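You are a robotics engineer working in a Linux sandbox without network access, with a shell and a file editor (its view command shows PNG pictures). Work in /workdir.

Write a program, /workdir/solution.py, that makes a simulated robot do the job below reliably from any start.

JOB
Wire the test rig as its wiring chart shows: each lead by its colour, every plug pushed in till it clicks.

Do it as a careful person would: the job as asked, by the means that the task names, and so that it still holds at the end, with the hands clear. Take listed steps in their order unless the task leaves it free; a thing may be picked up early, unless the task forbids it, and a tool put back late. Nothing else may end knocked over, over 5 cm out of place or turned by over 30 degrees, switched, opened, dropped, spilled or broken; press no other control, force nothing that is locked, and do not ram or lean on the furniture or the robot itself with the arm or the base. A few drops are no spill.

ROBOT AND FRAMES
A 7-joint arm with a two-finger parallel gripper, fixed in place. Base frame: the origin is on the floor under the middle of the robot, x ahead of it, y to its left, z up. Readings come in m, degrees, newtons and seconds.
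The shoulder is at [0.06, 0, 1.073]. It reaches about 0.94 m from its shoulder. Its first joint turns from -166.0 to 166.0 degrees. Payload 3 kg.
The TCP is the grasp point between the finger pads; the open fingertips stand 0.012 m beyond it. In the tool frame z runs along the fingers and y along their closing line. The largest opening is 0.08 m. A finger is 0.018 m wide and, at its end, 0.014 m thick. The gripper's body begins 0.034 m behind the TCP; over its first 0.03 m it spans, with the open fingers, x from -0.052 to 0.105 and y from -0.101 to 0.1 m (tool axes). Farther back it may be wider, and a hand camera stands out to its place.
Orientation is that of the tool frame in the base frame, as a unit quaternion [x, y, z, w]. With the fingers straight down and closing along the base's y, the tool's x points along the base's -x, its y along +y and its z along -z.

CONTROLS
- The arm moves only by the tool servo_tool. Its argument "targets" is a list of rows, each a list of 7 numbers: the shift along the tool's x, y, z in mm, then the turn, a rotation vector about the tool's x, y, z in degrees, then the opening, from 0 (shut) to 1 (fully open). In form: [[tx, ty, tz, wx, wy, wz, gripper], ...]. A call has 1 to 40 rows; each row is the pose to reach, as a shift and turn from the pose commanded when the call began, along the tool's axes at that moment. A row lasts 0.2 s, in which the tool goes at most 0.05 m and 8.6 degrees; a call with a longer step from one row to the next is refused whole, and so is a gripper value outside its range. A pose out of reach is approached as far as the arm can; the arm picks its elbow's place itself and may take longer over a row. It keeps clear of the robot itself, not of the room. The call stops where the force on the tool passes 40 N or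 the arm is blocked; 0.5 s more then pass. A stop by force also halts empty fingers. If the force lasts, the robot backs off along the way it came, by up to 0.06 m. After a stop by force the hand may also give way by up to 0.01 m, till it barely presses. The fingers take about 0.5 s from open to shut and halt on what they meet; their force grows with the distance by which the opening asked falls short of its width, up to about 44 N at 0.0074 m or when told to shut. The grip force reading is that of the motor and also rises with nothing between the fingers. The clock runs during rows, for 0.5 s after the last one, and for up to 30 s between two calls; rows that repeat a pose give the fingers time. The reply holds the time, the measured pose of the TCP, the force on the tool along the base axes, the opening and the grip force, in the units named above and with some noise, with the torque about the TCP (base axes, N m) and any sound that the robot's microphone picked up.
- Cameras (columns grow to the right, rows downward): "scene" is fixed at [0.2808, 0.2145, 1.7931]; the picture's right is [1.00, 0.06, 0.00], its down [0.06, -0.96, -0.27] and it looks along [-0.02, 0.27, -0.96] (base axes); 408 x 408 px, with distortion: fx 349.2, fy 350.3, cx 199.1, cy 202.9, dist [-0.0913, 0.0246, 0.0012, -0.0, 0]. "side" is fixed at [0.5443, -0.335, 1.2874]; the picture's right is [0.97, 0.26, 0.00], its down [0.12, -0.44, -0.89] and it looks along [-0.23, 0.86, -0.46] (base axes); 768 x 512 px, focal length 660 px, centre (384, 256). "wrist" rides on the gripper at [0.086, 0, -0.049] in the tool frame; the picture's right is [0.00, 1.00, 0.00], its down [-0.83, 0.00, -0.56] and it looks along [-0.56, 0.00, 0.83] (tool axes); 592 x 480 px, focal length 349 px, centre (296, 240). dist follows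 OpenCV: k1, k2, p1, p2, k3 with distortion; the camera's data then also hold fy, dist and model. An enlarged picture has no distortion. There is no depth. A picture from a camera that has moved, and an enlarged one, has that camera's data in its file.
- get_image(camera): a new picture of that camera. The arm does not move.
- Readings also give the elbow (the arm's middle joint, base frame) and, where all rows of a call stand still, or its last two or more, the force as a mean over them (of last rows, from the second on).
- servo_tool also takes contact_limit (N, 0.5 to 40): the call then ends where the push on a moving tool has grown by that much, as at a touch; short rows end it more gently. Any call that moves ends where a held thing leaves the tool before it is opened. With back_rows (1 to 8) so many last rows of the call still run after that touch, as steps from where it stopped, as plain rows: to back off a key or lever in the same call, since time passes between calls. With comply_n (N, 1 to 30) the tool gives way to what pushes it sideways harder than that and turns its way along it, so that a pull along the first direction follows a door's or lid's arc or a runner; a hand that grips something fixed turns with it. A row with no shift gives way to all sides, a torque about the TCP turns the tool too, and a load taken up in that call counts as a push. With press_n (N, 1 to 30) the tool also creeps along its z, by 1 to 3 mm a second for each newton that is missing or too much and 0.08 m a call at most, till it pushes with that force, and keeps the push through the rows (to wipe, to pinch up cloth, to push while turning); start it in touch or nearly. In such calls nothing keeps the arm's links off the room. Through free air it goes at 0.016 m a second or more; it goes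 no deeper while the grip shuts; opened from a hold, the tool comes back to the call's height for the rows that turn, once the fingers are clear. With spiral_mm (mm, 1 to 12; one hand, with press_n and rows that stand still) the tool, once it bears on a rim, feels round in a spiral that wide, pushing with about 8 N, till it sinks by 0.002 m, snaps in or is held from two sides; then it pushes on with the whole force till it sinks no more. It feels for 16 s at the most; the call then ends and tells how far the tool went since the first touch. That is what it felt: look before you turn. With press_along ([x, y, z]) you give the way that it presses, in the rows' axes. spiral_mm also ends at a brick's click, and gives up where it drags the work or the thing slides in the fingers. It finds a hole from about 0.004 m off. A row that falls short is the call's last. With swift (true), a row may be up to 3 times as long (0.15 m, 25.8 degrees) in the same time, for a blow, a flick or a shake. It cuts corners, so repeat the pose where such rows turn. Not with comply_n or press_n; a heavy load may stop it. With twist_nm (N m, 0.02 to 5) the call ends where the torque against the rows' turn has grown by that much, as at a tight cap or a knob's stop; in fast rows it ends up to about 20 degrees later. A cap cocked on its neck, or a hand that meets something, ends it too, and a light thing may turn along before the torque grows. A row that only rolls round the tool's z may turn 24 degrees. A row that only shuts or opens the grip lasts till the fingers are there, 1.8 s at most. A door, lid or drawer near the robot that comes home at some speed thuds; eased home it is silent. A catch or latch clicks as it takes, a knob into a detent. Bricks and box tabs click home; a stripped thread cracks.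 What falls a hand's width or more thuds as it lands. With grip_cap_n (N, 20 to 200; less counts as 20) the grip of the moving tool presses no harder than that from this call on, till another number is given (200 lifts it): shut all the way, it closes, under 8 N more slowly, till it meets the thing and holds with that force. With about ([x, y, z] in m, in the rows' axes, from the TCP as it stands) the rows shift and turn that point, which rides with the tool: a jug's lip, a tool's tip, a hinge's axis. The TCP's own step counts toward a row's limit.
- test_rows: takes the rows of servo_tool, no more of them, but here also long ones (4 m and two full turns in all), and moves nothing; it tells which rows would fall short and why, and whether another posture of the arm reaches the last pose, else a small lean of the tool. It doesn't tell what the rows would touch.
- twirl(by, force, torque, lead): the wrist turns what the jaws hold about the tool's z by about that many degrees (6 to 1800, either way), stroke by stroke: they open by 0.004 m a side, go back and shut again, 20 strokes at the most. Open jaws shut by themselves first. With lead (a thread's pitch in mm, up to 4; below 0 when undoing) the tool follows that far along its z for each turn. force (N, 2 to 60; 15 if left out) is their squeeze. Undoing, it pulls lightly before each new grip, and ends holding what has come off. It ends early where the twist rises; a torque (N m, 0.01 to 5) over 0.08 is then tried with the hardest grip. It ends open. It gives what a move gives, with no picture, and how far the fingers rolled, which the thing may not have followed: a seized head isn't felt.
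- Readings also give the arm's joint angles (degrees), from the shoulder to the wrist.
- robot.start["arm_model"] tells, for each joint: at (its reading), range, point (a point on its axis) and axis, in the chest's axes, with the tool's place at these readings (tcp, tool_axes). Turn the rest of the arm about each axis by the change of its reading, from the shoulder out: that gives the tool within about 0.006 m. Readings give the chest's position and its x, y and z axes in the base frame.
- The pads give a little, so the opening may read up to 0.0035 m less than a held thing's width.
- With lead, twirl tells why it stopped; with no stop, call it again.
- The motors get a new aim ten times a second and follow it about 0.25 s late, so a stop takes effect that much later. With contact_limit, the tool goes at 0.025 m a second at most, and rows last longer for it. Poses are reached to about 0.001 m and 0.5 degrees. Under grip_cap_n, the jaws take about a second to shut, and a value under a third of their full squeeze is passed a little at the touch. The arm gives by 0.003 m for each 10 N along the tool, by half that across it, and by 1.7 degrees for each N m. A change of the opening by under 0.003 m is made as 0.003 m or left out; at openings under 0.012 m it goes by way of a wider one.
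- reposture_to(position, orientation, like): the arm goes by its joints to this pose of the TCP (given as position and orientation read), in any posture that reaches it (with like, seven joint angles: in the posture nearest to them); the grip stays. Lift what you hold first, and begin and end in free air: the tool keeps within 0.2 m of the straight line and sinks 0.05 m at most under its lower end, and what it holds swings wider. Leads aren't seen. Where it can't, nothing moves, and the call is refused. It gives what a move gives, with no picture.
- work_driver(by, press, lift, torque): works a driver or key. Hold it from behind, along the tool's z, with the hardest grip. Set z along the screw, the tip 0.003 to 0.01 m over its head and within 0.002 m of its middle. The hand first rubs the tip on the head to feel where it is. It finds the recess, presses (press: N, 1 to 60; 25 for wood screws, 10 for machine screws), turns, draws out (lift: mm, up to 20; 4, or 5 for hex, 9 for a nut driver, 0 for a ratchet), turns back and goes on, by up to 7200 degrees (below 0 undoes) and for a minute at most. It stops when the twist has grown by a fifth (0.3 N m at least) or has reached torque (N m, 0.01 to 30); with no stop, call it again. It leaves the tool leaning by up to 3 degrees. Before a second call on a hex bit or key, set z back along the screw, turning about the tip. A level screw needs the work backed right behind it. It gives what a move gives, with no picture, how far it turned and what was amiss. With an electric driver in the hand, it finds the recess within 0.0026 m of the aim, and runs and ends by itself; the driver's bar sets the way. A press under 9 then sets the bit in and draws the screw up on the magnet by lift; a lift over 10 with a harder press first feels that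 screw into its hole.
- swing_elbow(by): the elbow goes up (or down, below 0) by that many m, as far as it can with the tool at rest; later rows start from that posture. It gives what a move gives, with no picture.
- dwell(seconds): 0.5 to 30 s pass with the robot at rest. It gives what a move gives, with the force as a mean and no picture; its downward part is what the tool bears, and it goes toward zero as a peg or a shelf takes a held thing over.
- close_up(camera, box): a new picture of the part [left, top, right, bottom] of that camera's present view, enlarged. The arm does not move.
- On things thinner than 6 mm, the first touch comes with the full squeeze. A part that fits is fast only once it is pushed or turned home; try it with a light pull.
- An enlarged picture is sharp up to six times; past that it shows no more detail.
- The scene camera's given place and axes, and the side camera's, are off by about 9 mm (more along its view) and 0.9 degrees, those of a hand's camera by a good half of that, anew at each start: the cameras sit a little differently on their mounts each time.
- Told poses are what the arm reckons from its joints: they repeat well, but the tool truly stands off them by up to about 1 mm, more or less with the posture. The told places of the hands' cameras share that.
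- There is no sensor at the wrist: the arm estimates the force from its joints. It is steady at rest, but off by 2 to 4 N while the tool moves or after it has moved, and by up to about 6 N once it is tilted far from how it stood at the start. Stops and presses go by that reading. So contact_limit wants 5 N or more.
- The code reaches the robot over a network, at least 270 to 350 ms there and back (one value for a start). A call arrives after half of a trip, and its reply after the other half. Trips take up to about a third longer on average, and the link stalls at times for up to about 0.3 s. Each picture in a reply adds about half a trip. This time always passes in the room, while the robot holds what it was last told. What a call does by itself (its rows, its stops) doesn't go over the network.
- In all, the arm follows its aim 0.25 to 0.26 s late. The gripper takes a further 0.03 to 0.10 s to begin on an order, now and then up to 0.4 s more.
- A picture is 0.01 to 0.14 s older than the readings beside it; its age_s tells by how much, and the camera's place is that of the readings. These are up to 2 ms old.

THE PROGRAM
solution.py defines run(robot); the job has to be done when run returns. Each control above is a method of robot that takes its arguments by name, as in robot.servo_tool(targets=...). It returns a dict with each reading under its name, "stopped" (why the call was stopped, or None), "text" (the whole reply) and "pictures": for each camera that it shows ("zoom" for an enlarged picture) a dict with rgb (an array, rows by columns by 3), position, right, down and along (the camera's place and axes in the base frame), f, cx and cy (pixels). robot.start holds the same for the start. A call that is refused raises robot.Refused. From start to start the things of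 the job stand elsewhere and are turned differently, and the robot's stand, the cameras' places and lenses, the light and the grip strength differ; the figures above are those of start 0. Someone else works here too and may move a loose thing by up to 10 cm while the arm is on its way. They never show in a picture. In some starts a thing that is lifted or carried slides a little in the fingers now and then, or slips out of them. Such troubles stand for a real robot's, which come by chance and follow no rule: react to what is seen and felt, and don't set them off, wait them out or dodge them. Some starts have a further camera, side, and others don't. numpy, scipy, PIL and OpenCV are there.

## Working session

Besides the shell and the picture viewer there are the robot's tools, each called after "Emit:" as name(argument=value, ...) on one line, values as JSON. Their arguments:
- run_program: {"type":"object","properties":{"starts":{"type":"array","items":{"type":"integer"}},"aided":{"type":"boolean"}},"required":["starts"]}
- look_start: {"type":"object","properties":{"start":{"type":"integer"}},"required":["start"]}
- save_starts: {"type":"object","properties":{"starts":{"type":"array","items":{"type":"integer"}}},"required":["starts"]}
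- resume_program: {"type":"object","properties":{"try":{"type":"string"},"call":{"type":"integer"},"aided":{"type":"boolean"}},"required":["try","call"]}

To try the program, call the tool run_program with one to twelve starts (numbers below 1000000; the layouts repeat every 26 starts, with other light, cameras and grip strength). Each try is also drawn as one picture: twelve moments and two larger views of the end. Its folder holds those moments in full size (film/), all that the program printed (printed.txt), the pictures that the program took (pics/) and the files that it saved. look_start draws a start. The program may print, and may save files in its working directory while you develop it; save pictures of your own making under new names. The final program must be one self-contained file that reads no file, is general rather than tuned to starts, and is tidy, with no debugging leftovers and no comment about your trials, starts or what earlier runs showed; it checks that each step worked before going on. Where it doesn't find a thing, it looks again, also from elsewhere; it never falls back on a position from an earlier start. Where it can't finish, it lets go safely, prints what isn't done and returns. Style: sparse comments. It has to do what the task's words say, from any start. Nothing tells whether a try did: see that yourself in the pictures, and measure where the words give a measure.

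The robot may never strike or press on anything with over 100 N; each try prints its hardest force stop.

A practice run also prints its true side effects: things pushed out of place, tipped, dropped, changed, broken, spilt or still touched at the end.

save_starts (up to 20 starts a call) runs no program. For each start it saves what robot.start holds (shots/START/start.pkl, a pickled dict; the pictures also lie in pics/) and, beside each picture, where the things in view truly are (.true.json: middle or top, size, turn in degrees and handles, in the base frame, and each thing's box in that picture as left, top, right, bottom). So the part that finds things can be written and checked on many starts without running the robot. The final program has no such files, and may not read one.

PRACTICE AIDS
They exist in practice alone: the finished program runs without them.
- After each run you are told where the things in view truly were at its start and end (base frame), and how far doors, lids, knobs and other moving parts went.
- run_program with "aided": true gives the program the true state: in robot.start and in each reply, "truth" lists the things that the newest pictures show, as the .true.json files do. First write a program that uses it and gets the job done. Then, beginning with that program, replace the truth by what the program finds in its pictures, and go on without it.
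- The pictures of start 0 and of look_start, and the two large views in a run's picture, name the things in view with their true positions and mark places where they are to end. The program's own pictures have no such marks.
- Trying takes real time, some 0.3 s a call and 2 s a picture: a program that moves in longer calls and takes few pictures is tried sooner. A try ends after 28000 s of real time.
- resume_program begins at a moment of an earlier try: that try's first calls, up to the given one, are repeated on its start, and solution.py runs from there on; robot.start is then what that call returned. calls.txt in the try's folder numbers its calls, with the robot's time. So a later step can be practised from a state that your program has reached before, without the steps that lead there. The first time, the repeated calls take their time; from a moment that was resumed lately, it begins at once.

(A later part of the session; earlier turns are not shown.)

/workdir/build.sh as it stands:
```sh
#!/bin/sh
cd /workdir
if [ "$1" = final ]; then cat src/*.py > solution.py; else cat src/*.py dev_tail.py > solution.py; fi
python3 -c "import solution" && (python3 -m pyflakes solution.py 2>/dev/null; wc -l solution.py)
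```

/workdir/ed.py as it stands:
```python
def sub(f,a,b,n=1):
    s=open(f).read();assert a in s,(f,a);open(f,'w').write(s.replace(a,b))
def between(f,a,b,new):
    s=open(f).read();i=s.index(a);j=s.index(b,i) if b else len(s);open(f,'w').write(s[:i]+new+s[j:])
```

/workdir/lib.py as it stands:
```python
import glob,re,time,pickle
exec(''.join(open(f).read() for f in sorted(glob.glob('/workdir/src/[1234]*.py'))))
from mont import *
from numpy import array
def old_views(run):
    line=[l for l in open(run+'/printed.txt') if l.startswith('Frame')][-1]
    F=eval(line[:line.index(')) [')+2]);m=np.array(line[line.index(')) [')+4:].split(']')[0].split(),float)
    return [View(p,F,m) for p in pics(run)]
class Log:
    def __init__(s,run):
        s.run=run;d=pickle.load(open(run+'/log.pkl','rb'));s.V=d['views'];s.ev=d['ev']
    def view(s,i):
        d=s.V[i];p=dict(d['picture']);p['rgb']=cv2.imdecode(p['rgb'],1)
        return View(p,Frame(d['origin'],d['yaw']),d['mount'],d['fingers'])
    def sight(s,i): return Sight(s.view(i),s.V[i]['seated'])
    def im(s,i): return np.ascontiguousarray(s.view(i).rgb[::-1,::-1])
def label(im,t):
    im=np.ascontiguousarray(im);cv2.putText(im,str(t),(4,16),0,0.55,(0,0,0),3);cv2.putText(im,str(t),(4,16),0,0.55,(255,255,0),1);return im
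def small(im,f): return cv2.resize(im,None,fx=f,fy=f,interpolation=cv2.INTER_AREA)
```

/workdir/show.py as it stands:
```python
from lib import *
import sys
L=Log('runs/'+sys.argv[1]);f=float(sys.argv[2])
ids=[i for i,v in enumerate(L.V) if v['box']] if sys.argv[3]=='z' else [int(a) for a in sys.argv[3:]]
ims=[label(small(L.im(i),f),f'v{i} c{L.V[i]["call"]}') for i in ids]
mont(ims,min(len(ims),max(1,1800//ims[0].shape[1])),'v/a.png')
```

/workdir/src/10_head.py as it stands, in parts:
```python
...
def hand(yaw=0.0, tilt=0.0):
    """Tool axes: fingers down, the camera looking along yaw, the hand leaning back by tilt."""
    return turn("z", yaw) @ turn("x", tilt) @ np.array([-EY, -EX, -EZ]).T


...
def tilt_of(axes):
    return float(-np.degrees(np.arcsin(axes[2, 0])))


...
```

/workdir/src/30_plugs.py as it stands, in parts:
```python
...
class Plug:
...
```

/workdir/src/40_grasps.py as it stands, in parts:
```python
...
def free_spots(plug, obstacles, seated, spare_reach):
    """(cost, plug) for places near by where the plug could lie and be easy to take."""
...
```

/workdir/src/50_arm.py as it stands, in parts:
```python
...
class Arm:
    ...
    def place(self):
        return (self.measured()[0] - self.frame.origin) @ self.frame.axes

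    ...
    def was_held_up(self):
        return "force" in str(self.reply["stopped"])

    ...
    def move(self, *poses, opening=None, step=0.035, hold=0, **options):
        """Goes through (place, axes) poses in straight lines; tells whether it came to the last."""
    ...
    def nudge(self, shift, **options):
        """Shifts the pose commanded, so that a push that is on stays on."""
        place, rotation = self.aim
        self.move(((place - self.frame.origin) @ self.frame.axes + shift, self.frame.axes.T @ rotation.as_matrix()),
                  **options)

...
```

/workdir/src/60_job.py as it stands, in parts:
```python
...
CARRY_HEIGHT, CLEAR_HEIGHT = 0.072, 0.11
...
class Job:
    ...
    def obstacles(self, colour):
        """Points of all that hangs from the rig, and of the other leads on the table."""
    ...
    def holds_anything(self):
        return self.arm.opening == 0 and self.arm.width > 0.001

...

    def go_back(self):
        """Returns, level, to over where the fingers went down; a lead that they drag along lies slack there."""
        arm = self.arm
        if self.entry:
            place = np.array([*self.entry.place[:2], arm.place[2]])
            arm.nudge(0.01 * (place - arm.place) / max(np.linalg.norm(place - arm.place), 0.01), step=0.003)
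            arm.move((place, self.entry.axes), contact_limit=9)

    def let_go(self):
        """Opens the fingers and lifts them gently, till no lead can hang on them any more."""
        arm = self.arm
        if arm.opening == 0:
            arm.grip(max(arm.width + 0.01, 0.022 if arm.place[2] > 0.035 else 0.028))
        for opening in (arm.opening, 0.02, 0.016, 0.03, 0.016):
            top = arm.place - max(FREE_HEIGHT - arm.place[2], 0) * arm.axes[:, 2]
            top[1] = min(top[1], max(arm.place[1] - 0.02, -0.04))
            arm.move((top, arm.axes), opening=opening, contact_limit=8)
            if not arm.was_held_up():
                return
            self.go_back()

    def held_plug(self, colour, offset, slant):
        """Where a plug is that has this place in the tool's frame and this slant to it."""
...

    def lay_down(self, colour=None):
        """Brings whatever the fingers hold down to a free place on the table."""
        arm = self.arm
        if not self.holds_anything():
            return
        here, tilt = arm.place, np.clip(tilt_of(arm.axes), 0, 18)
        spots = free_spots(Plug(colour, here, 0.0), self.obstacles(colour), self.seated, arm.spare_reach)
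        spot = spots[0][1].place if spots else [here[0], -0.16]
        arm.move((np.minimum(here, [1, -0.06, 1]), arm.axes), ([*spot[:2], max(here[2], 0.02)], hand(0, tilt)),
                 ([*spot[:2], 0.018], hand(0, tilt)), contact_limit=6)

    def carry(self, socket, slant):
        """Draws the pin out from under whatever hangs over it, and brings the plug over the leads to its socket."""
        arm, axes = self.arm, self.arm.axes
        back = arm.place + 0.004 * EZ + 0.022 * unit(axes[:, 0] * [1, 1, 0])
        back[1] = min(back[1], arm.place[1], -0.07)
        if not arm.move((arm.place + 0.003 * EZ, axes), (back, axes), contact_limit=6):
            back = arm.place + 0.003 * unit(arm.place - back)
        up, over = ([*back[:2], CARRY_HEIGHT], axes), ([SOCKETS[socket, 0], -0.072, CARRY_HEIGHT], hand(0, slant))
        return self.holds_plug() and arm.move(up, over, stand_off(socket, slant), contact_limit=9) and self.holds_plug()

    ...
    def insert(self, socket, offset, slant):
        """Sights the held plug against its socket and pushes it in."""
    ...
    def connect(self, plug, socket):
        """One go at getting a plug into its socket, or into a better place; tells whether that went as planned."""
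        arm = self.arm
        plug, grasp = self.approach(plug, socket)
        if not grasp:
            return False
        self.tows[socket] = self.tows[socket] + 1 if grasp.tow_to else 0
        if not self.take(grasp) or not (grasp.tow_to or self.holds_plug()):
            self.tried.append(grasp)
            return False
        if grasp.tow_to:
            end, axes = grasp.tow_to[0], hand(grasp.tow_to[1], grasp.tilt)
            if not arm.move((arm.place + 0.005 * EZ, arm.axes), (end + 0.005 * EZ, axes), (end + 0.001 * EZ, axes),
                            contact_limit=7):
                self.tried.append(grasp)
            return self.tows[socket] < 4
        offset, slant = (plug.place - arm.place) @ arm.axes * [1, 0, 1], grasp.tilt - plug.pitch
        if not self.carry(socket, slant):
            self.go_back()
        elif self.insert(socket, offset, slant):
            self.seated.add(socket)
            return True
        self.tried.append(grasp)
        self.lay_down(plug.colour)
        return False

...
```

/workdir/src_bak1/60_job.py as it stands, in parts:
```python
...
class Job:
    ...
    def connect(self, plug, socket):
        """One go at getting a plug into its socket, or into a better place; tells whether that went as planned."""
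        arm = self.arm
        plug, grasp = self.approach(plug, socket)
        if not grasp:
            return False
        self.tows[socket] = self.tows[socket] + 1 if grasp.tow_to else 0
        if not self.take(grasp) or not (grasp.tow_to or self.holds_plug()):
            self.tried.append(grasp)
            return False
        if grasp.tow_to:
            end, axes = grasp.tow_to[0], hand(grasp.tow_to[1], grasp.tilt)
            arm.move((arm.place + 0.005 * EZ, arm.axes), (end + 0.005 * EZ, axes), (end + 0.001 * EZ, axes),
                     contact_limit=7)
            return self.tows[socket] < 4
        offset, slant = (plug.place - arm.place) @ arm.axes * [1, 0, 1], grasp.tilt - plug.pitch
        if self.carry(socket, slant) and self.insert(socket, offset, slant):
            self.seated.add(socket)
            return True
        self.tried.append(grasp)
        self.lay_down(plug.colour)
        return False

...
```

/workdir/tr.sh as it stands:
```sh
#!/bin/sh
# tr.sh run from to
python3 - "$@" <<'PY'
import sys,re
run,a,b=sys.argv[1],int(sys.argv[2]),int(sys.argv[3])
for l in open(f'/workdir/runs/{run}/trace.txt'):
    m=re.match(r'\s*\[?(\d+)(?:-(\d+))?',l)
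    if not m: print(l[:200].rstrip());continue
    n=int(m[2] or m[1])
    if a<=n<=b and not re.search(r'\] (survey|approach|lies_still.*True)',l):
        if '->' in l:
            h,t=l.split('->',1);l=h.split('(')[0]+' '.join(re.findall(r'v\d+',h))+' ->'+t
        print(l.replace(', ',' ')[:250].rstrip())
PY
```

```bash
cd /workdir && ./tr.sh 028_start273 0 400 | grep -v " take \[" | cut -c1-190; python3 show.py 028_start273 0.75 0 1 2 3 -2 -1
```

```text
   291 t605 carry [569.2 -128.0 19.3] F [4.5 -0.5 -0.3] w 12.2
   292 t610 carry [518.6 -113.8 71.0] F [6.4 2.8 0.3] w 12.2  stopped in row 5: the force on the tool changed by
[290-292] carry  -> False
   293 t612 nudge [527.0 -116.6 71.4] F [0.8 -0.3 0.2] w 12.2
   294 t615 go_back [590.0 -124.2 71.3] F [-0.2 -0.4 -0.4] w 12.2
[292-294] go_back  -> None
   296 t618 lay_down [582.0 -159.1 71.3] F [2.4 2.2 -0.5] w 12.2  stopped in row 8: the force on the tool changed by
[295-296] lay_down  -> None
   298 t620 let_go [582.2 -159.1 71.2] F [3.1 4.2 -0.7] w 18.5
   299 t622 let_go [580.5 -158.4 81.9] F [4.5 8.1 -2.4] w 18.9  stopped in row 1: the force on the tool changed by
   300 t624 nudge [583.8 -152.1 81.9] F [-0.0 -0.9 0.9] w 21.5
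   301 t626 go_back [591.2 -126.0 82.5] F [1.8 -0.4 1.0] w 22.2
[299-301] go_back  -> None
   302 t631 let_go [567.7 -131.9 197.3] F [1.5 -0.5 0.4] w 19.2
[303-305] next_plug  -> (<orange [593.5 -137.4 6.5] yaw -84.0 pitch 0.0 s 1.00> 6)
[309-309] place_plug v4 v5 -> <orange [590.2 -137.5 8.3] yaw -81.2 pitch -0.7 s 0.98>
[309-309] plan v4 v5 -> <G [590.6 -137.5 13.4] yaw 99 tilt 4 open 19 TOW ([650.4 -194.7 13.6] 150) cost 1.63>
   310 t646 approach [590.4 -137.3 110.1] F [1.8 -0.8 -0.2] w 79.9
[311-311] plan v4 v5 v6 -> <G [539.5 -150.8 12.9] yaw -75 tilt 4 open 16 TOW ([610.7 -247.2 13.6] 5.745) cost 1.44>
   312 t650 approach [539.9 -151.0 109.9] F [2.7 1.3 -1.0] w 79.9
   313 t653 approach [539.2 -150.8 110.1] F [1.4 -0.2 -0.6] w 79.9
[313-319] take  -> True
   320 t669 connect [610.5 -247.3 14.1] F [-0.6 2.2 2.5] w 2.6
[305-320] connect  -> True
   321 t671 let_go [610.5 -247.2 14.2] F [0.1 1.0 2.1] w 27.8
   322 t680 let_go [612.7 -259.2 199.6] F [2.1 -0.1 -0.6] w 27.8
[322-324] next_plug  -> (<orange [588.9 -184.5 6.5] yaw -48.0 pitch 0.0 s 1.00> 6)
[328-328] place_plug v8 v9 -> <orange [588.3 -183.8 7.5] yaw -44.4 pitch -2.0 s 0.97>
[328-328] plan v8 v9 -> <G [582.1 -190.7 15.1] yaw -34 tilt 17 open 26  cost 1.22>
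   329 t690 approach [582.1 -190.7 110.3] F [1.9 -1.9 1.5] w 79.9
[330-330] plan v8 v9 v10 -> <G [565.8 -205.7 12.9] yaw -48 tilt 4 open 16 TOW ([647.7 -226.3 13.6] -2.952) cost 0.61>
[330-336] take  -> True
   337 t706 connect [647.0 -227.0 14.0] F [0.5 -0.3 0.9] w 4.4
[324-337] connect  -> True
   338 t708 let_go [646.9 -227.1 13.9] F [0.9 -0.8 0.9] w 27.4
   339 t716 let_go [646.4 -240.0 199.7] F [2.4 0.8 -0.8] w 27.4
[339-341] next_plug  -> (<orange [514.5 -137.2 6.5] yaw 42.0 pitch 0.0 s 1.00> 6)
[345-345] place_plug v12 v13 -> <orange [514.2 -137.2 8.2] yaw 41.6 pitch -2.9 s 1.00>
[345-345] plan v12 v13 -> <G [516.4 -139.7 14.6] yaw 42 tilt 12 open 26  cost 0.22>
   346 t728 approach [515.6 -139.8 109.9] F [2.3 1.7 -0.2] w 79.9
[347-347] plan v12 v13 v14 -> <G [515.9 -139.1 13.9] yaw 41 tilt 6 open 26  cost 0.14>
[347-353] take  -> True
   354 t740 carry [530.6 -155.9 18.0] F [-0.3 1.4 0.7] w 12.2
   355 t753 carry [335.5 -65.0 50.7] F [1.0 -1.7 1.8] w 12.2
[353-355] carry  -> True
[356-356] fit_held v15 -> <orange [335.7 -62.2 43.7] yaw 0.4 pitch 1.6 s 0.60>
[356-356] ring_shift v15 -> ([0.6 0.0 -0.1] 0.7998451)
   357 t757 insert [336.6 -31.1 48.8] F [0.7 -1.5 0.3] w 12.2
   358 t760 insert [336.4 -23.5 49.1] F [1.4 -3.1 0.1] w 12.2  stopped in row 10: the force on the tool changed b
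   359 t762 press [336.4 -22.3 49.0] F [2.5 -11.2 1.5] w 12.2
   360 t764 press [336.4 -21.2 49.4] F [3.3 -17.4 2.8] w 12.2
   361 t766 press [336.2 -16.7 49.3] F [3.9 -21.3 3.6] w 12.2 snap
   362 t768 press [336.2 -16.7 49.2] F [4.3 -24.3 4.0] w 12.2
[358-362] push_home  -> True
[355-362] insert  -> True
[341-362] connect  -> True
   363 t770 let_go [336.2 -16.7 49.2] F [1.2 -1.5 -0.2] w 22.2
   364 t777 let_go [335.9 -31.6 198.8] F [0.7 -0.1 -1.6] w 22.2
[364-364] lay_down  -> None
   365 t778 let_go [335.7 -39.3 199.7] F [0.9 0.9 -1.0] w 22.2
[364-367] withdraw  -> None
```

View /workdir/v/a.png

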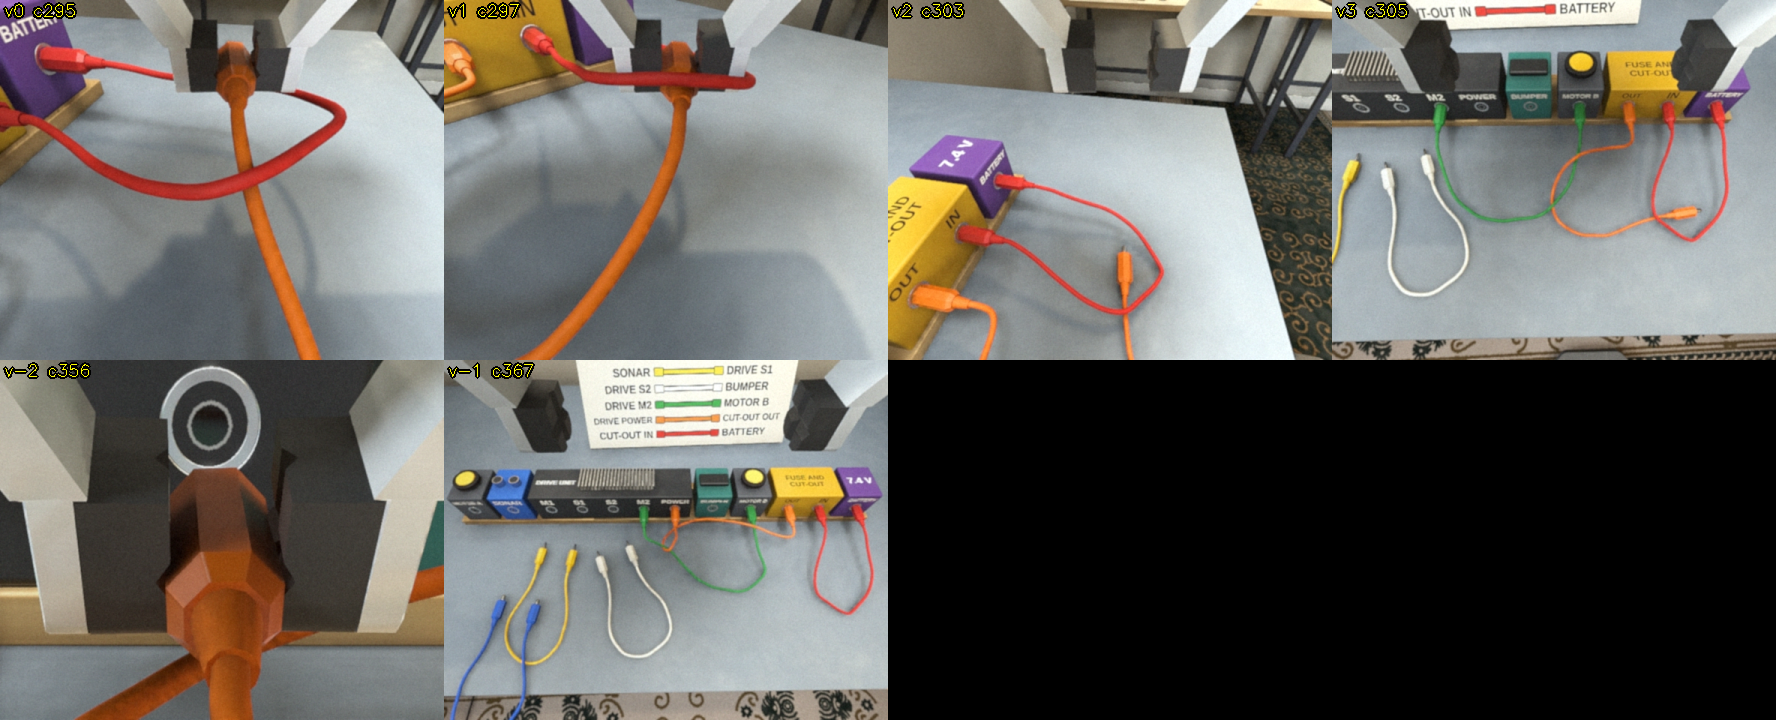

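```bash
cd /workdir && python3 - <<'E'
from ed import *
f='src/60_job.py'
sub(f,'''        if not self.carry(socket, slant):
            self.go_back()
        elif self.insert(socket, offset, slant):
''','''        if self.carry(socket, slant) and self.insert(socket, offset, slant):
''')
between(f,'    def go_back(self','    def let_go(self','''    def go_back(self, height):
        """Returns to over where the fingers went down; a lead that they drag along lies slack there."""
        arm = self.arm
        if self.entry:
            way = (self.entry.place - arm.place) * [1, 1, 0]
            arm.nudge(0.01 * way / max(np.linalg.norm(way), 0.01), step=0.003)
            arm.move(([*arm.place[:2], height], arm.axes), ([*self.entry.place[:2], height], self.entry.axes),
                     contact_limit=9)

''')
sub(f,'''                return
            self.go_back()
''','''                return
            self.go_back(arm.place[2])
''')
between(f,'    def lay_down(self','    def carry(self','''    def lay_down(self, colour=None):
        """Brings whatever the fingers hold down to a free place, or back to where it lay if a lead holds it up."""
        arm = self.arm
        if self.holds_anything() and not arm.was_held_up():
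            here, tilt = arm.place, np.clip(tilt_of(arm.axes), 0, 18)
            spots = free_spots(Plug(colour, here, 0.0), self.obstacles(colour), self.seated, arm.spare_reach)
            spot = spots[0][1].place if spots else [here[0], -0.16]
            arm.move((np.minimum(here, [1, -0.06, 1]), arm.axes), ([*spot[:2], max(here[2], 0.02)], hand(0, tilt)),
                     ([*spot[:2], 0.018], hand(0, tilt)), contact_limit=6)
        if self.holds_anything() and arm.was_held_up() and arm.place[2] > 0.035:
            self.go_back(CARRY_HEIGHT)
            arm.move(([*arm.place[:2], 0.018], arm.axes), contact_limit=6)

''')
E
./build.sh; awk 'length>120' src/*.py
```

```text
1505 solution.py
```

Emit:
run_program(starts=[307,333,299,325,309,266,297,270,262,269])

```text
start 307: the program ran to its end; ended at 2308 s after 1082 calls; force stops 1, the hardest at 62 N; side effects: none; picture: runs/029_start307/film.png
truly, at the start (base frame, m): blue lead middle [0.464, 0.508, 0.744]; blue plug middle [0.547, 0.567, 0.746], turned -70.0 degrees; blue plug middle [0.563, 0.518, 0.747], turned -70.0 degrees; yellow lead middle [0.532, 0.527, 0.75]; yellow plug middle [0.586, 0.469, 0.748], turned 63.0 degrees; yellow plug middle [0.576, 0.432, 0.747], turned 13.0 degrees; white lead middle [0.493, 0.276, 0.744]; white plug middle [0.569, 0.345, 0.746], turned -62.0 degrees; white plug middle [0.593, 0.299, 0.746], turned -62.0 degrees; green lead middle [0.439, 0.249, 0.743]; green plug middle [0.538, 0.228, 0.747], turned -117.0 degrees; green plug middle [0.514, 0.182, 0.746], turned -117.0 degrees; orange lead middle [0.466, 0.077, 0.743]; orange plug middle [0.567, 0.083, 0.746], turned -102.0 degrees; orange plug middle [0.556, 0.032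, 0.746], turned -102.0 degrees; red lead middle [0.483, -0.135, 0.743]
truly, at the end (base frame, m): blue lead middle [0.539, 0.492, 0.762]; blue plug middle [0.631, 0.554, 0.782], turned -90.0 degrees; blue plug middle [0.631, 0.426, 0.782], turned -90.0 degrees; yellow lead middle [0.539, 0.438, 0.764]; yellow plug middle [0.633, 0.374, 0.782], turned 90.0 degrees; yellow plug middle [0.633, 0.49, 0.782], turned 90.0 degrees; white lead middle [0.547, 0.23, 0.766]; white plug middle [0.633, 0.322, 0.782], turned -90.0 degrees; white plug middle [0.632, 0.154, 0.782], turned -90.0 degrees; green lead middle [0.519, 0.166, 0.767]; green plug middle [0.54, 0.166, 0.75], turned -127.0 degrees; green plug middle [0.63, 0.09, 0.782], turned -91.0 degrees; orange lead middle [0.552, 0.15, 0.783]; orange plug middle [0.63, 0.219, 0.782], turned -92.0 degrees; orange plug middle [0.629, 0.027, 0.782], turned -93.0 degrees; red lead middle [0.536, -0.057, 0.761]
Not done: some plugs couldn't be found, taken or pushed home; open sockets, from the left: 6 (green)
seated 11 tows {} fails g5@371 g5@412 g5@467 g5@531 g5@582 g5@716 g5@735 g5@819 g5@878 g5@901 g5@916 g5@939 g5@1008 g5@1027 g5@1058 cpu 175 real 3494

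start 333: the program ran to its end; ended at 1627 s after 719 calls; force stops 0; side effects: none; picture: runs/029_start333/film.png
truly, at the start (base frame, m): blue lead middle [0.464, 0.508, 0.744]; blue plug middle [0.547, 0.567, 0.746], turned -70.0 degrees; blue plug middle [0.563, 0.518, 0.747], turned -70.0 degrees; yellow lead middle [0.532, 0.527, 0.75]; yellow plug middle [0.586, 0.469, 0.748], turned 63.0 degrees; yellow plug middle [0.576, 0.432, 0.747], turned 13.0 degrees; white lead middle [0.493, 0.276, 0.744]; white plug middle [0.569, 0.345, 0.746], turned -62.0 degrees; white plug middle [0.593, 0.299, 0.746], turned -62.0 degrees; green lead middle [0.439, 0.249, 0.743]; green plug middle [0.538, 0.228, 0.747], turned -117.0 degrees; green plug middle [0.514, 0.182, 0.746], turned -117.0 degrees; orange lead middle [0.466, 0.077, 0.743]; orange plug middle [0.567, 0.083, 0.746], turned -102.0 degrees; orange plug middle [0.556, 0.032, 0.746], turned -102.0 degrees; red lead middle [0.483, -0.135, 0.743]
truly, at the end (base frame, m): blue lead middle [0.538, 0.492, 0.766]; blue plug middle [0.631, 0.554, 0.782], turned -90.0 degrees; blue plug middle [0.631, 0.426, 0.782], turned -90.0 degrees; yellow lead middle [0.537, 0.434, 0.763]; yellow plug middle [0.633, 0.374, 0.782], turned 90.0 degrees; yellow plug middle [0.633, 0.49, 0.782], turned 90.0 degrees; white lead middle [0.542, 0.234, 0.759]; white plug middle [0.633, 0.322, 0.782], turned -90.0 degrees; white plug middle [0.633, 0.154, 0.782], turned -90.0 degrees; green lead middle [0.546, 0.173, 0.766]; green plug middle [0.631, 0.27, 0.782], turned -90.0 degrees; green plug middle [0.631, 0.09, 0.782], turned -90.0 degrees; orange lead middle [0.545, 0.122, 0.763]; orange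 plug middle [0.631, 0.218, 0.782], turned -90.0 degrees; orange plug middle [0.631, 0.026, 0.782], turned -90.0 degrees; red lead middle [0.536, -0.058, 0.762]
seated 12 tows {} fails y3@230 y3@275 g8@358 g8@443 cpu 116 real 1834

start 299: the program ran to its end; ended at 1681 s after 750 calls; force stops 6, the hardest at 61 N; side effects: none; picture: runs/029_start299/film.png
truly, at the start (base frame, m): blue lead middle [0.385, 0.468, 0.743]; blue plug middle [0.486, 0.487, 0.746], turned -94.0 degrees; blue plug middle [0.479, 0.433, 0.747], turned -95.0 degrees; yellow lead middle [0.475, 0.425, 0.743]; yellow plug middle [0.576, 0.443, 0.746], turned -95.0 degrees; yellow plug middle [0.572, 0.391, 0.746], turned -95.0 degrees; white lead middle [0.477, 0.279, 0.743]; white plug middle [0.56, 0.34, 0.746], turned -68.0 degrees; white plug middle [0.579, 0.292, 0.746], turned -68.0 degrees; green lead middle [0.491, 0.179, 0.744]; green plug middle [0.581, 0.223, 0.746], turned -78.0 degrees; green plug middle [0.592, 0.172, 0.746], turned -81.0 degrees; orange lead middle [0.497, 0.096, 0.744]; orange plug middle [0.597, 0.095, 0.747], turned -107.0 degrees; orange plug middle [0.585, 0.043, 0.746], turned -105.0 degrees; red lead middle [0.441, -0.06, 0.743]
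truly, at the end (base frame, m): blue lead middle [0.542, 0.504, 0.766]; blue plug middle [0.631, 0.554, 0.782], turned -91.0 degrees; blue plug middle [0.631, 0.426, 0.782], turned -91.0 degrees; yellow lead middle [0.537, 0.433, 0.761]; yellow plug middle [0.633, 0.49, 0.782], turned -90.0 degrees; yellow plug middle [0.633, 0.374, 0.782], turned -91.0 degrees; white lead middle [0.61, 0.232, 0.815]; white plug middle [0.633, 0.322, 0.782], turned -90.0 degrees; white plug middle [0.633, 0.154, 0.782], turned -90.0 degrees; green lead middle [0.548, 0.162, 0.759]; green plug middle [0.631, 0.27, 0.782], turned -89.0 degrees; green plug middle [0.631, 0.09, 0.782], turned -90.0 degrees; orange lead middle [0.592, 0.153, 0.773]; orange plug middle [0.631, 0.218, 0.782], turned -91.0 degrees; orange plug middle [0.631, 0.026, 0.782], turned -91.0 degrees; red lead middle [0.536, -0.058, 0.762]
seated 12 tows {} fails o6@365 o6@440 cpu 110 real 2343

start 325: the program ran to its end; ended at 1180 s after 526 calls; force stops 0; side effects: none; picture: runs/029_start325/film.png
truly, at the start (base frame, m): blue lead middle [0.385, 0.468, 0.743]; blue plug middle [0.486, 0.487, 0.746], turned -94.0 degrees; blue plug middle [0.479, 0.433, 0.747], turned -95.0 degrees; yellow lead middle [0.475, 0.425, 0.743]; yellow plug middle [0.576, 0.443, 0.746], turned -95.0 degrees; yellow plug middle [0.572, 0.391, 0.746], turned -95.0 degrees; white lead middle [0.477, 0.279, 0.743]; white plug middle [0.56, 0.34, 0.746], turned -68.0 degrees; white plug middle [0.579, 0.292, 0.746], turned -68.0 degrees; green lead middle [0.491, 0.179, 0.744]; green plug middle [0.581, 0.223, 0.746], turned -78.0 degrees; green plug middle [0.592, 0.172, 0.746], turned -81.0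 degrees; orange lead middle [0.497, 0.096, 0.744]; orange plug middle [0.597, 0.095, 0.747], turned -107.0 degrees; orange plug middle [0.585, 0.043, 0.746], turned -105.0 degrees; red lead middle [0.441, -0.06, 0.743]
truly, at the end (base frame, m): blue lead middle [0.543, 0.503, 0.766]; blue plug middle [0.631, 0.554, 0.782], turned -91.0 degrees; blue plug middle [0.631, 0.426, 0.782], turned -91.0 degrees; yellow lead middle [0.537, 0.433, 0.761]; yellow plug middle [0.633, 0.49, 0.782], turned -90.0 degrees; yellow plug middle [0.633, 0.374, 0.782], turned -91.0 degrees; white lead middle [0.542, 0.234, 0.764]; white plug middle [0.633, 0.322, 0.782], turned -90.0 degrees; white plug middle [0.633, 0.154, 0.782], turned -90.0 degrees; green lead middle [0.543, 0.179, 0.762]; green plug middle [0.631, 0.27, 0.782], turned -90.0 degrees; green plug middle [0.631, 0.09, 0.782], turned -90.0 degrees; orange lead middle [0.545, 0.122, 0.761]; orange plug middle [0.631, 0.218, 0.782], turned -90.0 degrees; orange plug middle [0.631, 0.026, 0.782], turned -90.0 degrees; red lead middle [0.536, -0.058, 0.762]
seated 12 tows {} fails cpu 72 real 1445

start 309: the program ran to its end; ended at 1142 s after 514 calls; force stops 0; side effects: none; picture: runs/029_start309/film.png
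truly, at the start (base frame, m): blue lead middle [-0.036, 0.738, 0.743]; blue plug middle [0.058, 0.773, 0.746], turned -84.0 degrees; blue plug middle [0.063, 0.722, 0.746], turned -84.0 degrees; yellow lead middle [0.098, 0.519, 0.743]; yellow plug middle [0.146, 0.61, 0.746], turned -42.0 degrees; yellow plug middle [0.185, 0.575, 0.746], turned -42.0 degrees; white lead middle [0.199, 0.404, 0.743]; white plug middle [0.229, 0.503, 0.746], turned -32.0 degrees; white plug middle [0.274, 0.475, 0.746], turned -32.0 degrees; green lead middle [0.33, 0.34, 0.743]; green plug middle [0.331, 0.441, 0.746], turned -16.0 degrees; green plug middle [0.381, 0.427, 0.746], turned -15.0 degrees; orange lead middle [0.384, 0.298, 0.745]; orange plug middle [0.435, 0.38, 0.747], turned -45.0 degrees; orange plug middle [0.465, 0.359, 0.746], turned -41.0 degrees; red lead middle [0.4, 0.232, 0.744]
truly, at the end (base frame, m): blue lead middle [0.104, 0.657, 0.764]; blue plug middle [0.125, 0.767, 0.782], turned -46.0 degrees; blue plug middle [0.215, 0.677, 0.782], turned -45.0 degrees; yellow lead middle [0.145, 0.614, 0.762]; yellow plug middle [0.172, 0.723, 0.782], turned -45.0 degrees; yellow plug middle [0.254, 0.641, 0.782], turned -45.0 degrees; white lead middle [0.283, 0.483, 0.762]; white plug middle [0.291, 0.605, 0.782], turned -45.0 degrees; white plug middle [0.409, 0.486, 0.782], turned -45.0 degrees; green lead middle [0.328, 0.44, 0.761]; green plug middle [0.326, 0.566, 0.782], turned -45.0 degrees; green plug middle [0.453, 0.439, 0.782], turned -45.0 degrees; orange lead middle [0.382, 0.392, 0.768]; orange plug middle [0.363, 0.529, 0.782], turned -45.0 degrees; orange plug middle [0.498, 0.394, 0.782], turned -45.0 degrees; red lead middle [0.477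, 0.294, 0.763]
seated 12 tows {} fails cpu 68 real 1385

start 266: the program ran to its end; ended at 1192 s after 525 calls; force stops 0; side effects: none; picture: runs/029_start266/film.png
truly, at the start (base frame, m): blue lead middle [0.754, 0.059, 0.743]; blue plug middle [0.818, -0.019, 0.746], turned -156.0 degrees; blue plug middle [0.771, -0.04, 0.746], turned -156.0 degrees; yellow lead middle [0.649, 0.019, 0.743]; yellow plug middle [0.711, -0.063, 0.746], turned -158.0 degrees; yellow plug middle [0.663, -0.083, 0.746], turned -158.0 degrees; white lead middle [0.558, -0.111, 0.743]; white plug middle [0.649, -0.159, 0.746], turned -133.0 degrees; white plug middle [0.614, -0.197, 0.746], turned -133.0 degrees; green lead middle [0.473, -0.168, 0.743]; green plug middle [0.518, -0.258, 0.746], turned -168.0 degrees; green plug middle [0.467, -0.269, 0.746], turned -168.0 degrees; orange lead middle [0.307, -0.305, 0.744]; orange plug middle [0.408, -0.324, 0.746], turned -111.0 degrees; orange plug middle [0.39, -0.343, 0.747], turned -98.0 degrees; red lead middle [0.264, -0.381, 0.744]
truly, at the end (base frame, m): blue lead middle [0.726, -0.034, 0.763]; blue plug middle [0.838, -0.054, 0.782], turned -135.0 degrees; blue plug middle [0.747, -0.145, 0.782], turned -135.0 degrees; yellow lead middle [0.686, -0.073, 0.762]; yellow plug middle [0.794, -0.101, 0.782], turned -136.0 degrees; yellow plug middle [0.712, -0.183, 0.782], turned -135.0 degrees; white lead middle [0.552, -0.214, 0.762]; white plug middle [0.675, -0.22, 0.782], turned -135.0 degrees; white plug middle [0.557, -0.339, 0.782], turned -135.0 degrees; green lead middle [0.511, -0.257, 0.76]; green plug middle [0.637, -0.255, 0.782], turned -135.0 degrees; green plug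 middle [0.51, -0.382, 0.782], turned -135.0 degrees; orange lead middle [0.463, -0.31, 0.768]; orange plug middle [0.6, -0.292, 0.782], turned -135.0 degrees; orange plug middle [0.464, -0.428, 0.782], turned -135.0 degrees; red lead middle [0.365, -0.406, 0.763]
seated 12 tows {} fails cpu 67 real 1405

start 297: the program ran to its end; ended at 1211 s after 541 calls; force stops 0; side effects: none; picture: runs/029_start297/film.png
truly, at the start (base frame, m): blue lead middle [0.73, 0.066, 0.743]; blue plug middle [0.82, 0.022, 0.746], turned -131.0 degrees; blue plug middle [0.786, -0.018, 0.746], turned -131.0 degrees; yellow lead middle [0.599, -0.021, 0.743]; yellow plug middle [0.688, -0.073, 0.746], turned -135.0 degrees; yellow plug middle [0.652, -0.11, 0.746], turned -135.0 degrees; white lead middle [0.509, -0.143, 0.743]; white plug middle [0.6, -0.191, 0.746], turned -133.0 degrees; white plug middle [0.565, -0.229, 0.746], turned -133.0 degrees; green lead middle [0.449, -0.228, 0.743]; green plug middle [0.536, -0.278, 0.746], turned -135.0 degrees; green plug middle [0.499, -0.315, 0.746], turned -134.0 degrees; orange lead middle [0.379, -0.241, 0.744]; orange plug middle [0.437, -0.324, 0.747], turned -156.0 degrees; orange plug middle [0.392, -0.34, 0.746], turned -159.0 degrees; red lead middle [0.273, -0.379, 0.743]
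truly, at the end (base frame, m): blue lead middle [0.726, -0.035, 0.764]; blue plug middle [0.838, -0.054, 0.782], turned -135.0 degrees; blue plug middle [0.747, -0.145, 0.782], turned -135.0 degrees; yellow lead middle [0.685, -0.074, 0.761]; yellow plug middle [0.794, -0.101, 0.782], turned -135.0 degrees; yellow plug middle [0.712, -0.183, 0.782], turned -135.0 degrees; white lead middle [0.552, -0.214, 0.76]; white plug middle [0.675, -0.22, 0.782], turned -135.0 degrees; white plug middle [0.557, -0.339, 0.782], turned -135.0 degrees; green lead middle [0.522, -0.251, 0.765]; green plug middle [0.637, -0.255, 0.782], turned -135.0 degrees; green plug middle [0.51, -0.382, 0.782], turned -136.0 degrees; orange lead middle [0.471, -0.298, 0.765]; orange plug middle [0.6, -0.292, 0.782], turned -135.0 degrees; orange plug middle [0.464, -0.428, 0.782], turned -135.0 degrees; red lead middle [0.338, -0.42, 0.762]
seated 12 tows {} fails cpu 75 real 1458

start 270: the program ran to its end; ended at 1294 s after 574 calls; force stops 1, the hardest at 44 N; side effects: none; picture: runs/029_start270/film.png
truly, at the start (base frame, m): blue lead middle [0.575, 0.483, 0.743]; blue plug middle [0.672, 0.512, 0.746], turned -88.0 degrees; blue plug middle [0.674, 0.46, 0.746], turned -88.0 degrees; yellow lead middle [0.544, 0.399, 0.743]; yellow plug middle [0.652, 0.411, 0.746], turned -93.0 degrees; yellow plug middle [0.634, 0.373, 0.746], turned -90.0 degrees; white lead middle [0.584, 0.304, 0.743]; white plug middle [0.688, 0.309, 0.746], turned -100.0 degrees; white plug middle [0.675, 0.259, 0.746], turned -102.0 degrees; green lead middle [0.535, 0.136, 0.743]; green plug middle [0.628, 0.175, 0.746], turned -82.0 degrees; green plug middle [0.635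, 0.123, 0.746], turned -82.0 degrees; orange lead middle [0.566, -0.014, 0.744]; orange plug middle [0.665, 0.034, 0.746], turned -73.0 degrees; orange plug middle [0.657, -0.023, 0.747], turned -76.0 degrees; red lead middle [0.58, -0.094, 0.744]
truly, at the end (base frame, m): blue lead middle [0.638, 0.44, 0.761]; blue plug middle [0.731, 0.504, 0.782], turned -90.0 degrees; blue plug middle [0.731, 0.376, 0.782], turned -90.0 degrees; yellow lead middle [0.637, 0.38, 0.762]; yellow plug middle [0.733, 0.44, 0.782], turned -90.0 degrees; yellow plug middle [0.733, 0.324, 0.782], turned -90.0 degrees; white lead middle [0.646, 0.204, 0.767]; white plug middle [0.733, 0.272, 0.782], turned -90.0 degrees; white plug middle [0.733, 0.104, 0.782], turned -90.0 degrees; green lead middle [0.644, 0.13, 0.76]; green plug middle [0.731, 0.22, 0.782], turned -90.0 degrees; green plug middle [0.731, 0.04, 0.782], turned -90.0 degrees; orange lead middle [0.647, 0.075, 0.764]; orange plug middle [0.731, 0.168, 0.782], turned -90.0 degrees; orange plug middle [0.731, -0.024, 0.782], turned -90.0 degrees; red lead middle [0.636, -0.11, 0.762]
seated 12 tows {} fails cpu 72 real 1547

start 262: the program ran to its end; ended at 1351 s after 607 calls; force stops 0; side effects: none; picture: runs/029_start262/film.png
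truly, at the start (base frame, m): blue lead middle [0.028, 0.596, 0.742]; blue plug middle [0.047, 0.695, 0.746], turned -26.0 degrees; blue plug middle [0.094, 0.672, 0.746], turned -26.0 degrees; yellow lead middle [0.138, 0.565, 0.743]; yellow plug middle [0.193, 0.652, 0.746], turned -47.0 degrees; yellow plug middle [0.229, 0.614, 0.746], turned -47.0 degrees; white lead middle [0.192, 0.478, 0.743]; white plug middle [0.26, 0.556, 0.746], turned -56.0 degrees; white plug middle [0.289, 0.512, 0.746], turned -56.0 degrees; green lead middle [0.3, 0.465, 0.743]; green plug middle [0.367, 0.546, 0.746], turned -62.0 degrees; green plug middle [0.392, 0.5, 0.746], turned -62.0 degrees; orange lead middle [0.416, 0.352, 0.743]; orange plug middle [0.433, 0.452, 0.746], turned -24.0 degrees; orange plug middle [0.48, 0.43, 0.746], turned -24.0 degrees; red lead middle [0.43, 0.193, 0.742]
truly, at the end (base frame, m): blue lead middle [0.135, 0.697, 0.763]; blue plug middle [0.16, 0.802, 0.782], turned -45.0 degrees; blue plug middle [0.251, 0.712, 0.782], turned -45.0 degrees; yellow lead middle [0.18, 0.65, 0.761]; yellow plug middle [0.207, 0.759, 0.782], turned -45.0 degrees; yellow plug middle [0.289, 0.677, 0.782], turned -45.0 degrees; white lead middle [0.32, 0.515, 0.764]; white plug middle [0.326, 0.64, 0.782], turned -45.0 degrees; white plug middle [0.445, 0.521, 0.782], turned -45.0 degrees; green lead middle [0.373, 0.471, 0.765]; green plug middle [0.361, 0.601, 0.782], turned -45.0 degrees; green plug middle [0.489, 0.474, 0.782], turned -45.0 degrees; orange lead middle [0.405, 0.437, 0.761]; orange plug middle [0.398, 0.565, 0.782], turned -45.0 degrees; orange plug middle [0.534, 0.429, 0.782], turned -45.0 degrees; red lead middle [0.526, 0.303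, 0.762]
seated 12 tows {} fails b2@426 cpu 82 real 1546

start 269: the program ran to its end; ended at 1821 s after 850 calls; force stops 0; side effects: none; picture: runs/029_start269/film.png
truly, at the start (base frame, m): blue lead middle [0.434, 0.543, 0.743]; blue plug middle [0.534, 0.531, 0.746], turned -112.0 degrees; blue plug middle [0.515, 0.483, 0.746], turned -112.0 degrees; yellow lead middle [0.439, 0.428, 0.743]; yellow plug middle [0.541, 0.407, 0.746], turned -117.0 degrees; yellow plug middle [0.511, 0.349, 0.747], turned -125.0 degrees; white lead middle [0.492, 0.332, 0.743]; white plug middle [0.594, 0.351, 0.746], turned -95.0 degrees; white plug middle [0.59, 0.299, 0.746], turned -94.0 degrees; green lead middle [0.436, 0.187, 0.743]; green plug middle [0.536, 0.181, 0.746], turned -109.0 degrees; green plug middle [0.519, 0.131, 0.746], turned -109.0 degrees; orange lead middle [0.443, 0.029, 0.743]; orange plug middle [0.538, 0.064, 0.746], turned -85.0 degrees; orange plug middle [0.543, 0.012, 0.746], turned -85.0 degrees; red lead middle [0.425, -0.13, 0.743]
truly, at the end (base frame, m): blue lead middle [0.538, 0.49, 0.761]; blue plug middle [0.631, 0.554, 0.782], turned -90.0 degrees; blue plug middle [0.631, 0.426, 0.782], turned -90.0 degrees; yellow lead middle [0.539, 0.441, 0.762]; yellow plug middle [0.633, 0.49, 0.782], turned -90.0 degrees; yellow plug middle [0.633, 0.374, 0.782], turned -90.0 degrees; white lead middle [0.541, 0.239, 0.764]; white plug middle [0.633, 0.322, 0.782], turned -90.0 degrees; white plug middle [0.633, 0.154, 0.782], turned -90.0 degrees; green lead middle [0.543, 0.179, 0.761]; green plug middle [0.631, 0.27, 0.782], turned -90.0 degrees; green plug middle [0.631, 0.09, 0.782], turned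 -90.0 degrees; orange lead middle [0.545, 0.122, 0.764]; orange plug middle [0.631, 0.218, 0.782], turned -90.0 degrees; orange plug middle [0.631, 0.026, 0.782], turned -90.0 degrees; red lead middle [0.536, -0.058, 0.762]
Not done: some plugs couldn't be found, taken or pushed home; open sockets, from the left: 8 (white)
seated 11 tows {} fails w7@565 w7@586 w7@607 w7@628 w7@649 w7@670 w7@691 w7@712 w7@733 w7@754 w7@775 w7@796 w7@817 w7@836 cpu 160 real 1913
```

```bash
cd /workdir; for r in 029_start299 029_start270 029_start307; do echo == $r; grep -n -B3 "passed its" runs/$r/trace.txt | sed 's/, / /g' | cut -c1-170 | head -32; done; echo; grep -n "seat_of (7\|reseat ( 7\|connect (.* 7)" runs/029_start269/trace.txt | sed 's/, / /g' | cut -c1-170 | head -20
```

```text
== 029_start299
557-   510 t1173 nudge [349.9 -141.3 135.2] F [-15.5 18.5 -16.8] w 19.8  
558-   511 t1174 go_back [351.7 -142.0 134.6] F [-19.0 20.5 -19.0] w 20.1  
559-[509-511] go_back ( 0.137) -> None
560:   512 t1176 look_at [319.9 -143.2 151.9] F [14.5 11.0 -15.2] w 79.9  stopped in row 4: the force on the tool passed its
561:   514 t1178 look_at [319.2 -139.0 152.7] F [14.8 9.1 -14.5] w 79.9  stopped in row 3: the force on the tool passed its
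562:   516 t1180 look_at [312.9 -140.1 148.5] F [15.5 10.5 -13.3] w 79.9  stopped in row 2: the force on the tool passed its
563:   518 t1182 look_at [312.4 -136.5 156.0] F [9.2 5.4 -7.6] w 79.9  stopped in row 3: the force on the tool passed its
564:   520 t1184 look_at [298.0 -134.5 153.4] F [11.4 7.4 -8.7] w 79.9  stopped in row 3: the force on the tool passed its
--
570-[522-524] go_back ( 0.1554) -> None
571-   525 t1192 let_go [336.3 -136.6 144.7] F [-9.3 18.0 -23.1] w 24.1  stopped in row 1: the force on the tool changed by
572-   526 t1194 nudge [341.3 -139.5 143.0] F [-18.1 21.4 -24.8] w 24.8  
573:   527 t1195 go_back [340.5 -139.6 142.5] F [-7.6 13.9 -13.3] w 30.7  stopped in row 2: the force on the tool passed its
== 029_start270
499-   443 t997 take [0.2 -19.0 48.3] F [-1.4 -0.5 2.4] w 32.2  
500-   444 t999 take [0.1 -19.0 48.5] F [-1.4 -0.6 2.5] w 11.9  
501-[438-444] take ( <G [0.0 -19.1 48.1] yaw 0 tilt 18 open 32  cost 0.00>) -> True
502:   445 t1000 press [-0.3 -18.9 48.7] F [7.7 -20.0 8.0] w 11.9  stopped in row 3: the force on the tool passed its
== 029_start307
606-   579 t1245 nudge [366.3 -133.1 120.7] F [4.3 6.3 -7.2] w 17.1  
607-   580 t1247 go_back [365.8 -133.1 120.2] F [4.3 6.4 -7.4] w 16.9  
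608-[578-580] go_back ( 0.1208) -> None
609:   581 t1249 look_at [361.9 -136.8 145.1] F [-1.4 5.5 -9.0] w 79.9  stopped in row 5: the force on the tool passed its

214:[189-202] connect ( <white [258.2 -54.4 6.5] yaw 6.0 pitch 0.0 s 1.00> 7) -> True
244:[206-226] connect ( <white [339.8 -170.1 6.5] yaw -60.0 pitch 0.0 s 0.98> 7) -> True
550:[487-487] seat_of (7 v102) -> <white [400.0 -14.8 42.4] yaw 0.0 pitch 0.0 s 0.24>
553:[489-489] seat_of (7 v103) -> <white [400.5 -14.2 42.4] yaw 0.0 pitch 0.0 s 0.28>
556:[491-491] seat_of (7 v104) -> <white [400.2 -14.0 42.4] yaw 0.0 pitch 0.0 s 0.28>
635:[553-553] seat_of (7 v110) -> <white [400.0 -14.8 42.4] yaw 0.0 pitch 0.0 s 0.25>
650:[565-573] connect ( <white [397.6 -20.2 6.5] yaw 0.0 pitch 0.0 s 0.69> 7) -> False
652:[576-576] seat_of (7 v121) -> <white [400.0 -14.5 42.4] yaw 0.0 pitch 0.0 s 0.25>
663:[586-594] connect ( <white [397.4 -20.2 6.5] yaw 0.0 pitch 0.0 s 0.69> 7) -> False
665:[597-597] seat_of (7 v131) -> <white [400.0 -14.8 42.4] yaw 0.0 pitch 0.0 s 0.25>
676:[607-615] connect ( <white [397.3 -20.8 6.5] yaw 0.0 pitch 0.0 s 0.67> 7) -> False
678:[618-618] seat_of (7 v141) -> <white [400.0 -13.8 42.4] yaw 0.0 pitch 0.0 s 0.25>
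689:[628-636] connect ( <white [397.0 -21.3 6.5] yaw 0.0 pitch 0.0 s 0.68> 7) -> False
691:[639-639] seat_of (7 v151) -> <white [400.0 -14.0 42.4] yaw 0.0 pitch 0.0 s 0.27>
702:[649-657] connect ( <white [397.7 -20.9 6.5] yaw 0.0 pitch 0.0 s 0.67> 7) -> False
704:[660-660] seat_of (7 v161) -> <white [399.8 -14.2 42.4] yaw 0.0 pitch 0.0 s 0.24>
712:[670-678] connect ( <white [397.1 -20.8 6.5] yaw 0.0 pitch 0.0 s 0.68> 7) -> False
714:[681-681] seat_of (7 v171) -> <white [400.0 -14.0 42.4] yaw 0.0 pitch 0.0 s 0.26>
725:[691-699] connect ( <white [397.2 -20.1 6.5] yaw 0.0 pitch 0.0 s 0.68> 7) -> False
727:[702-702] seat_of (7 v181) -> <white [399.8 -14.0 42.4] yaw 0.0 pitch 0.0 s 0.25>
```

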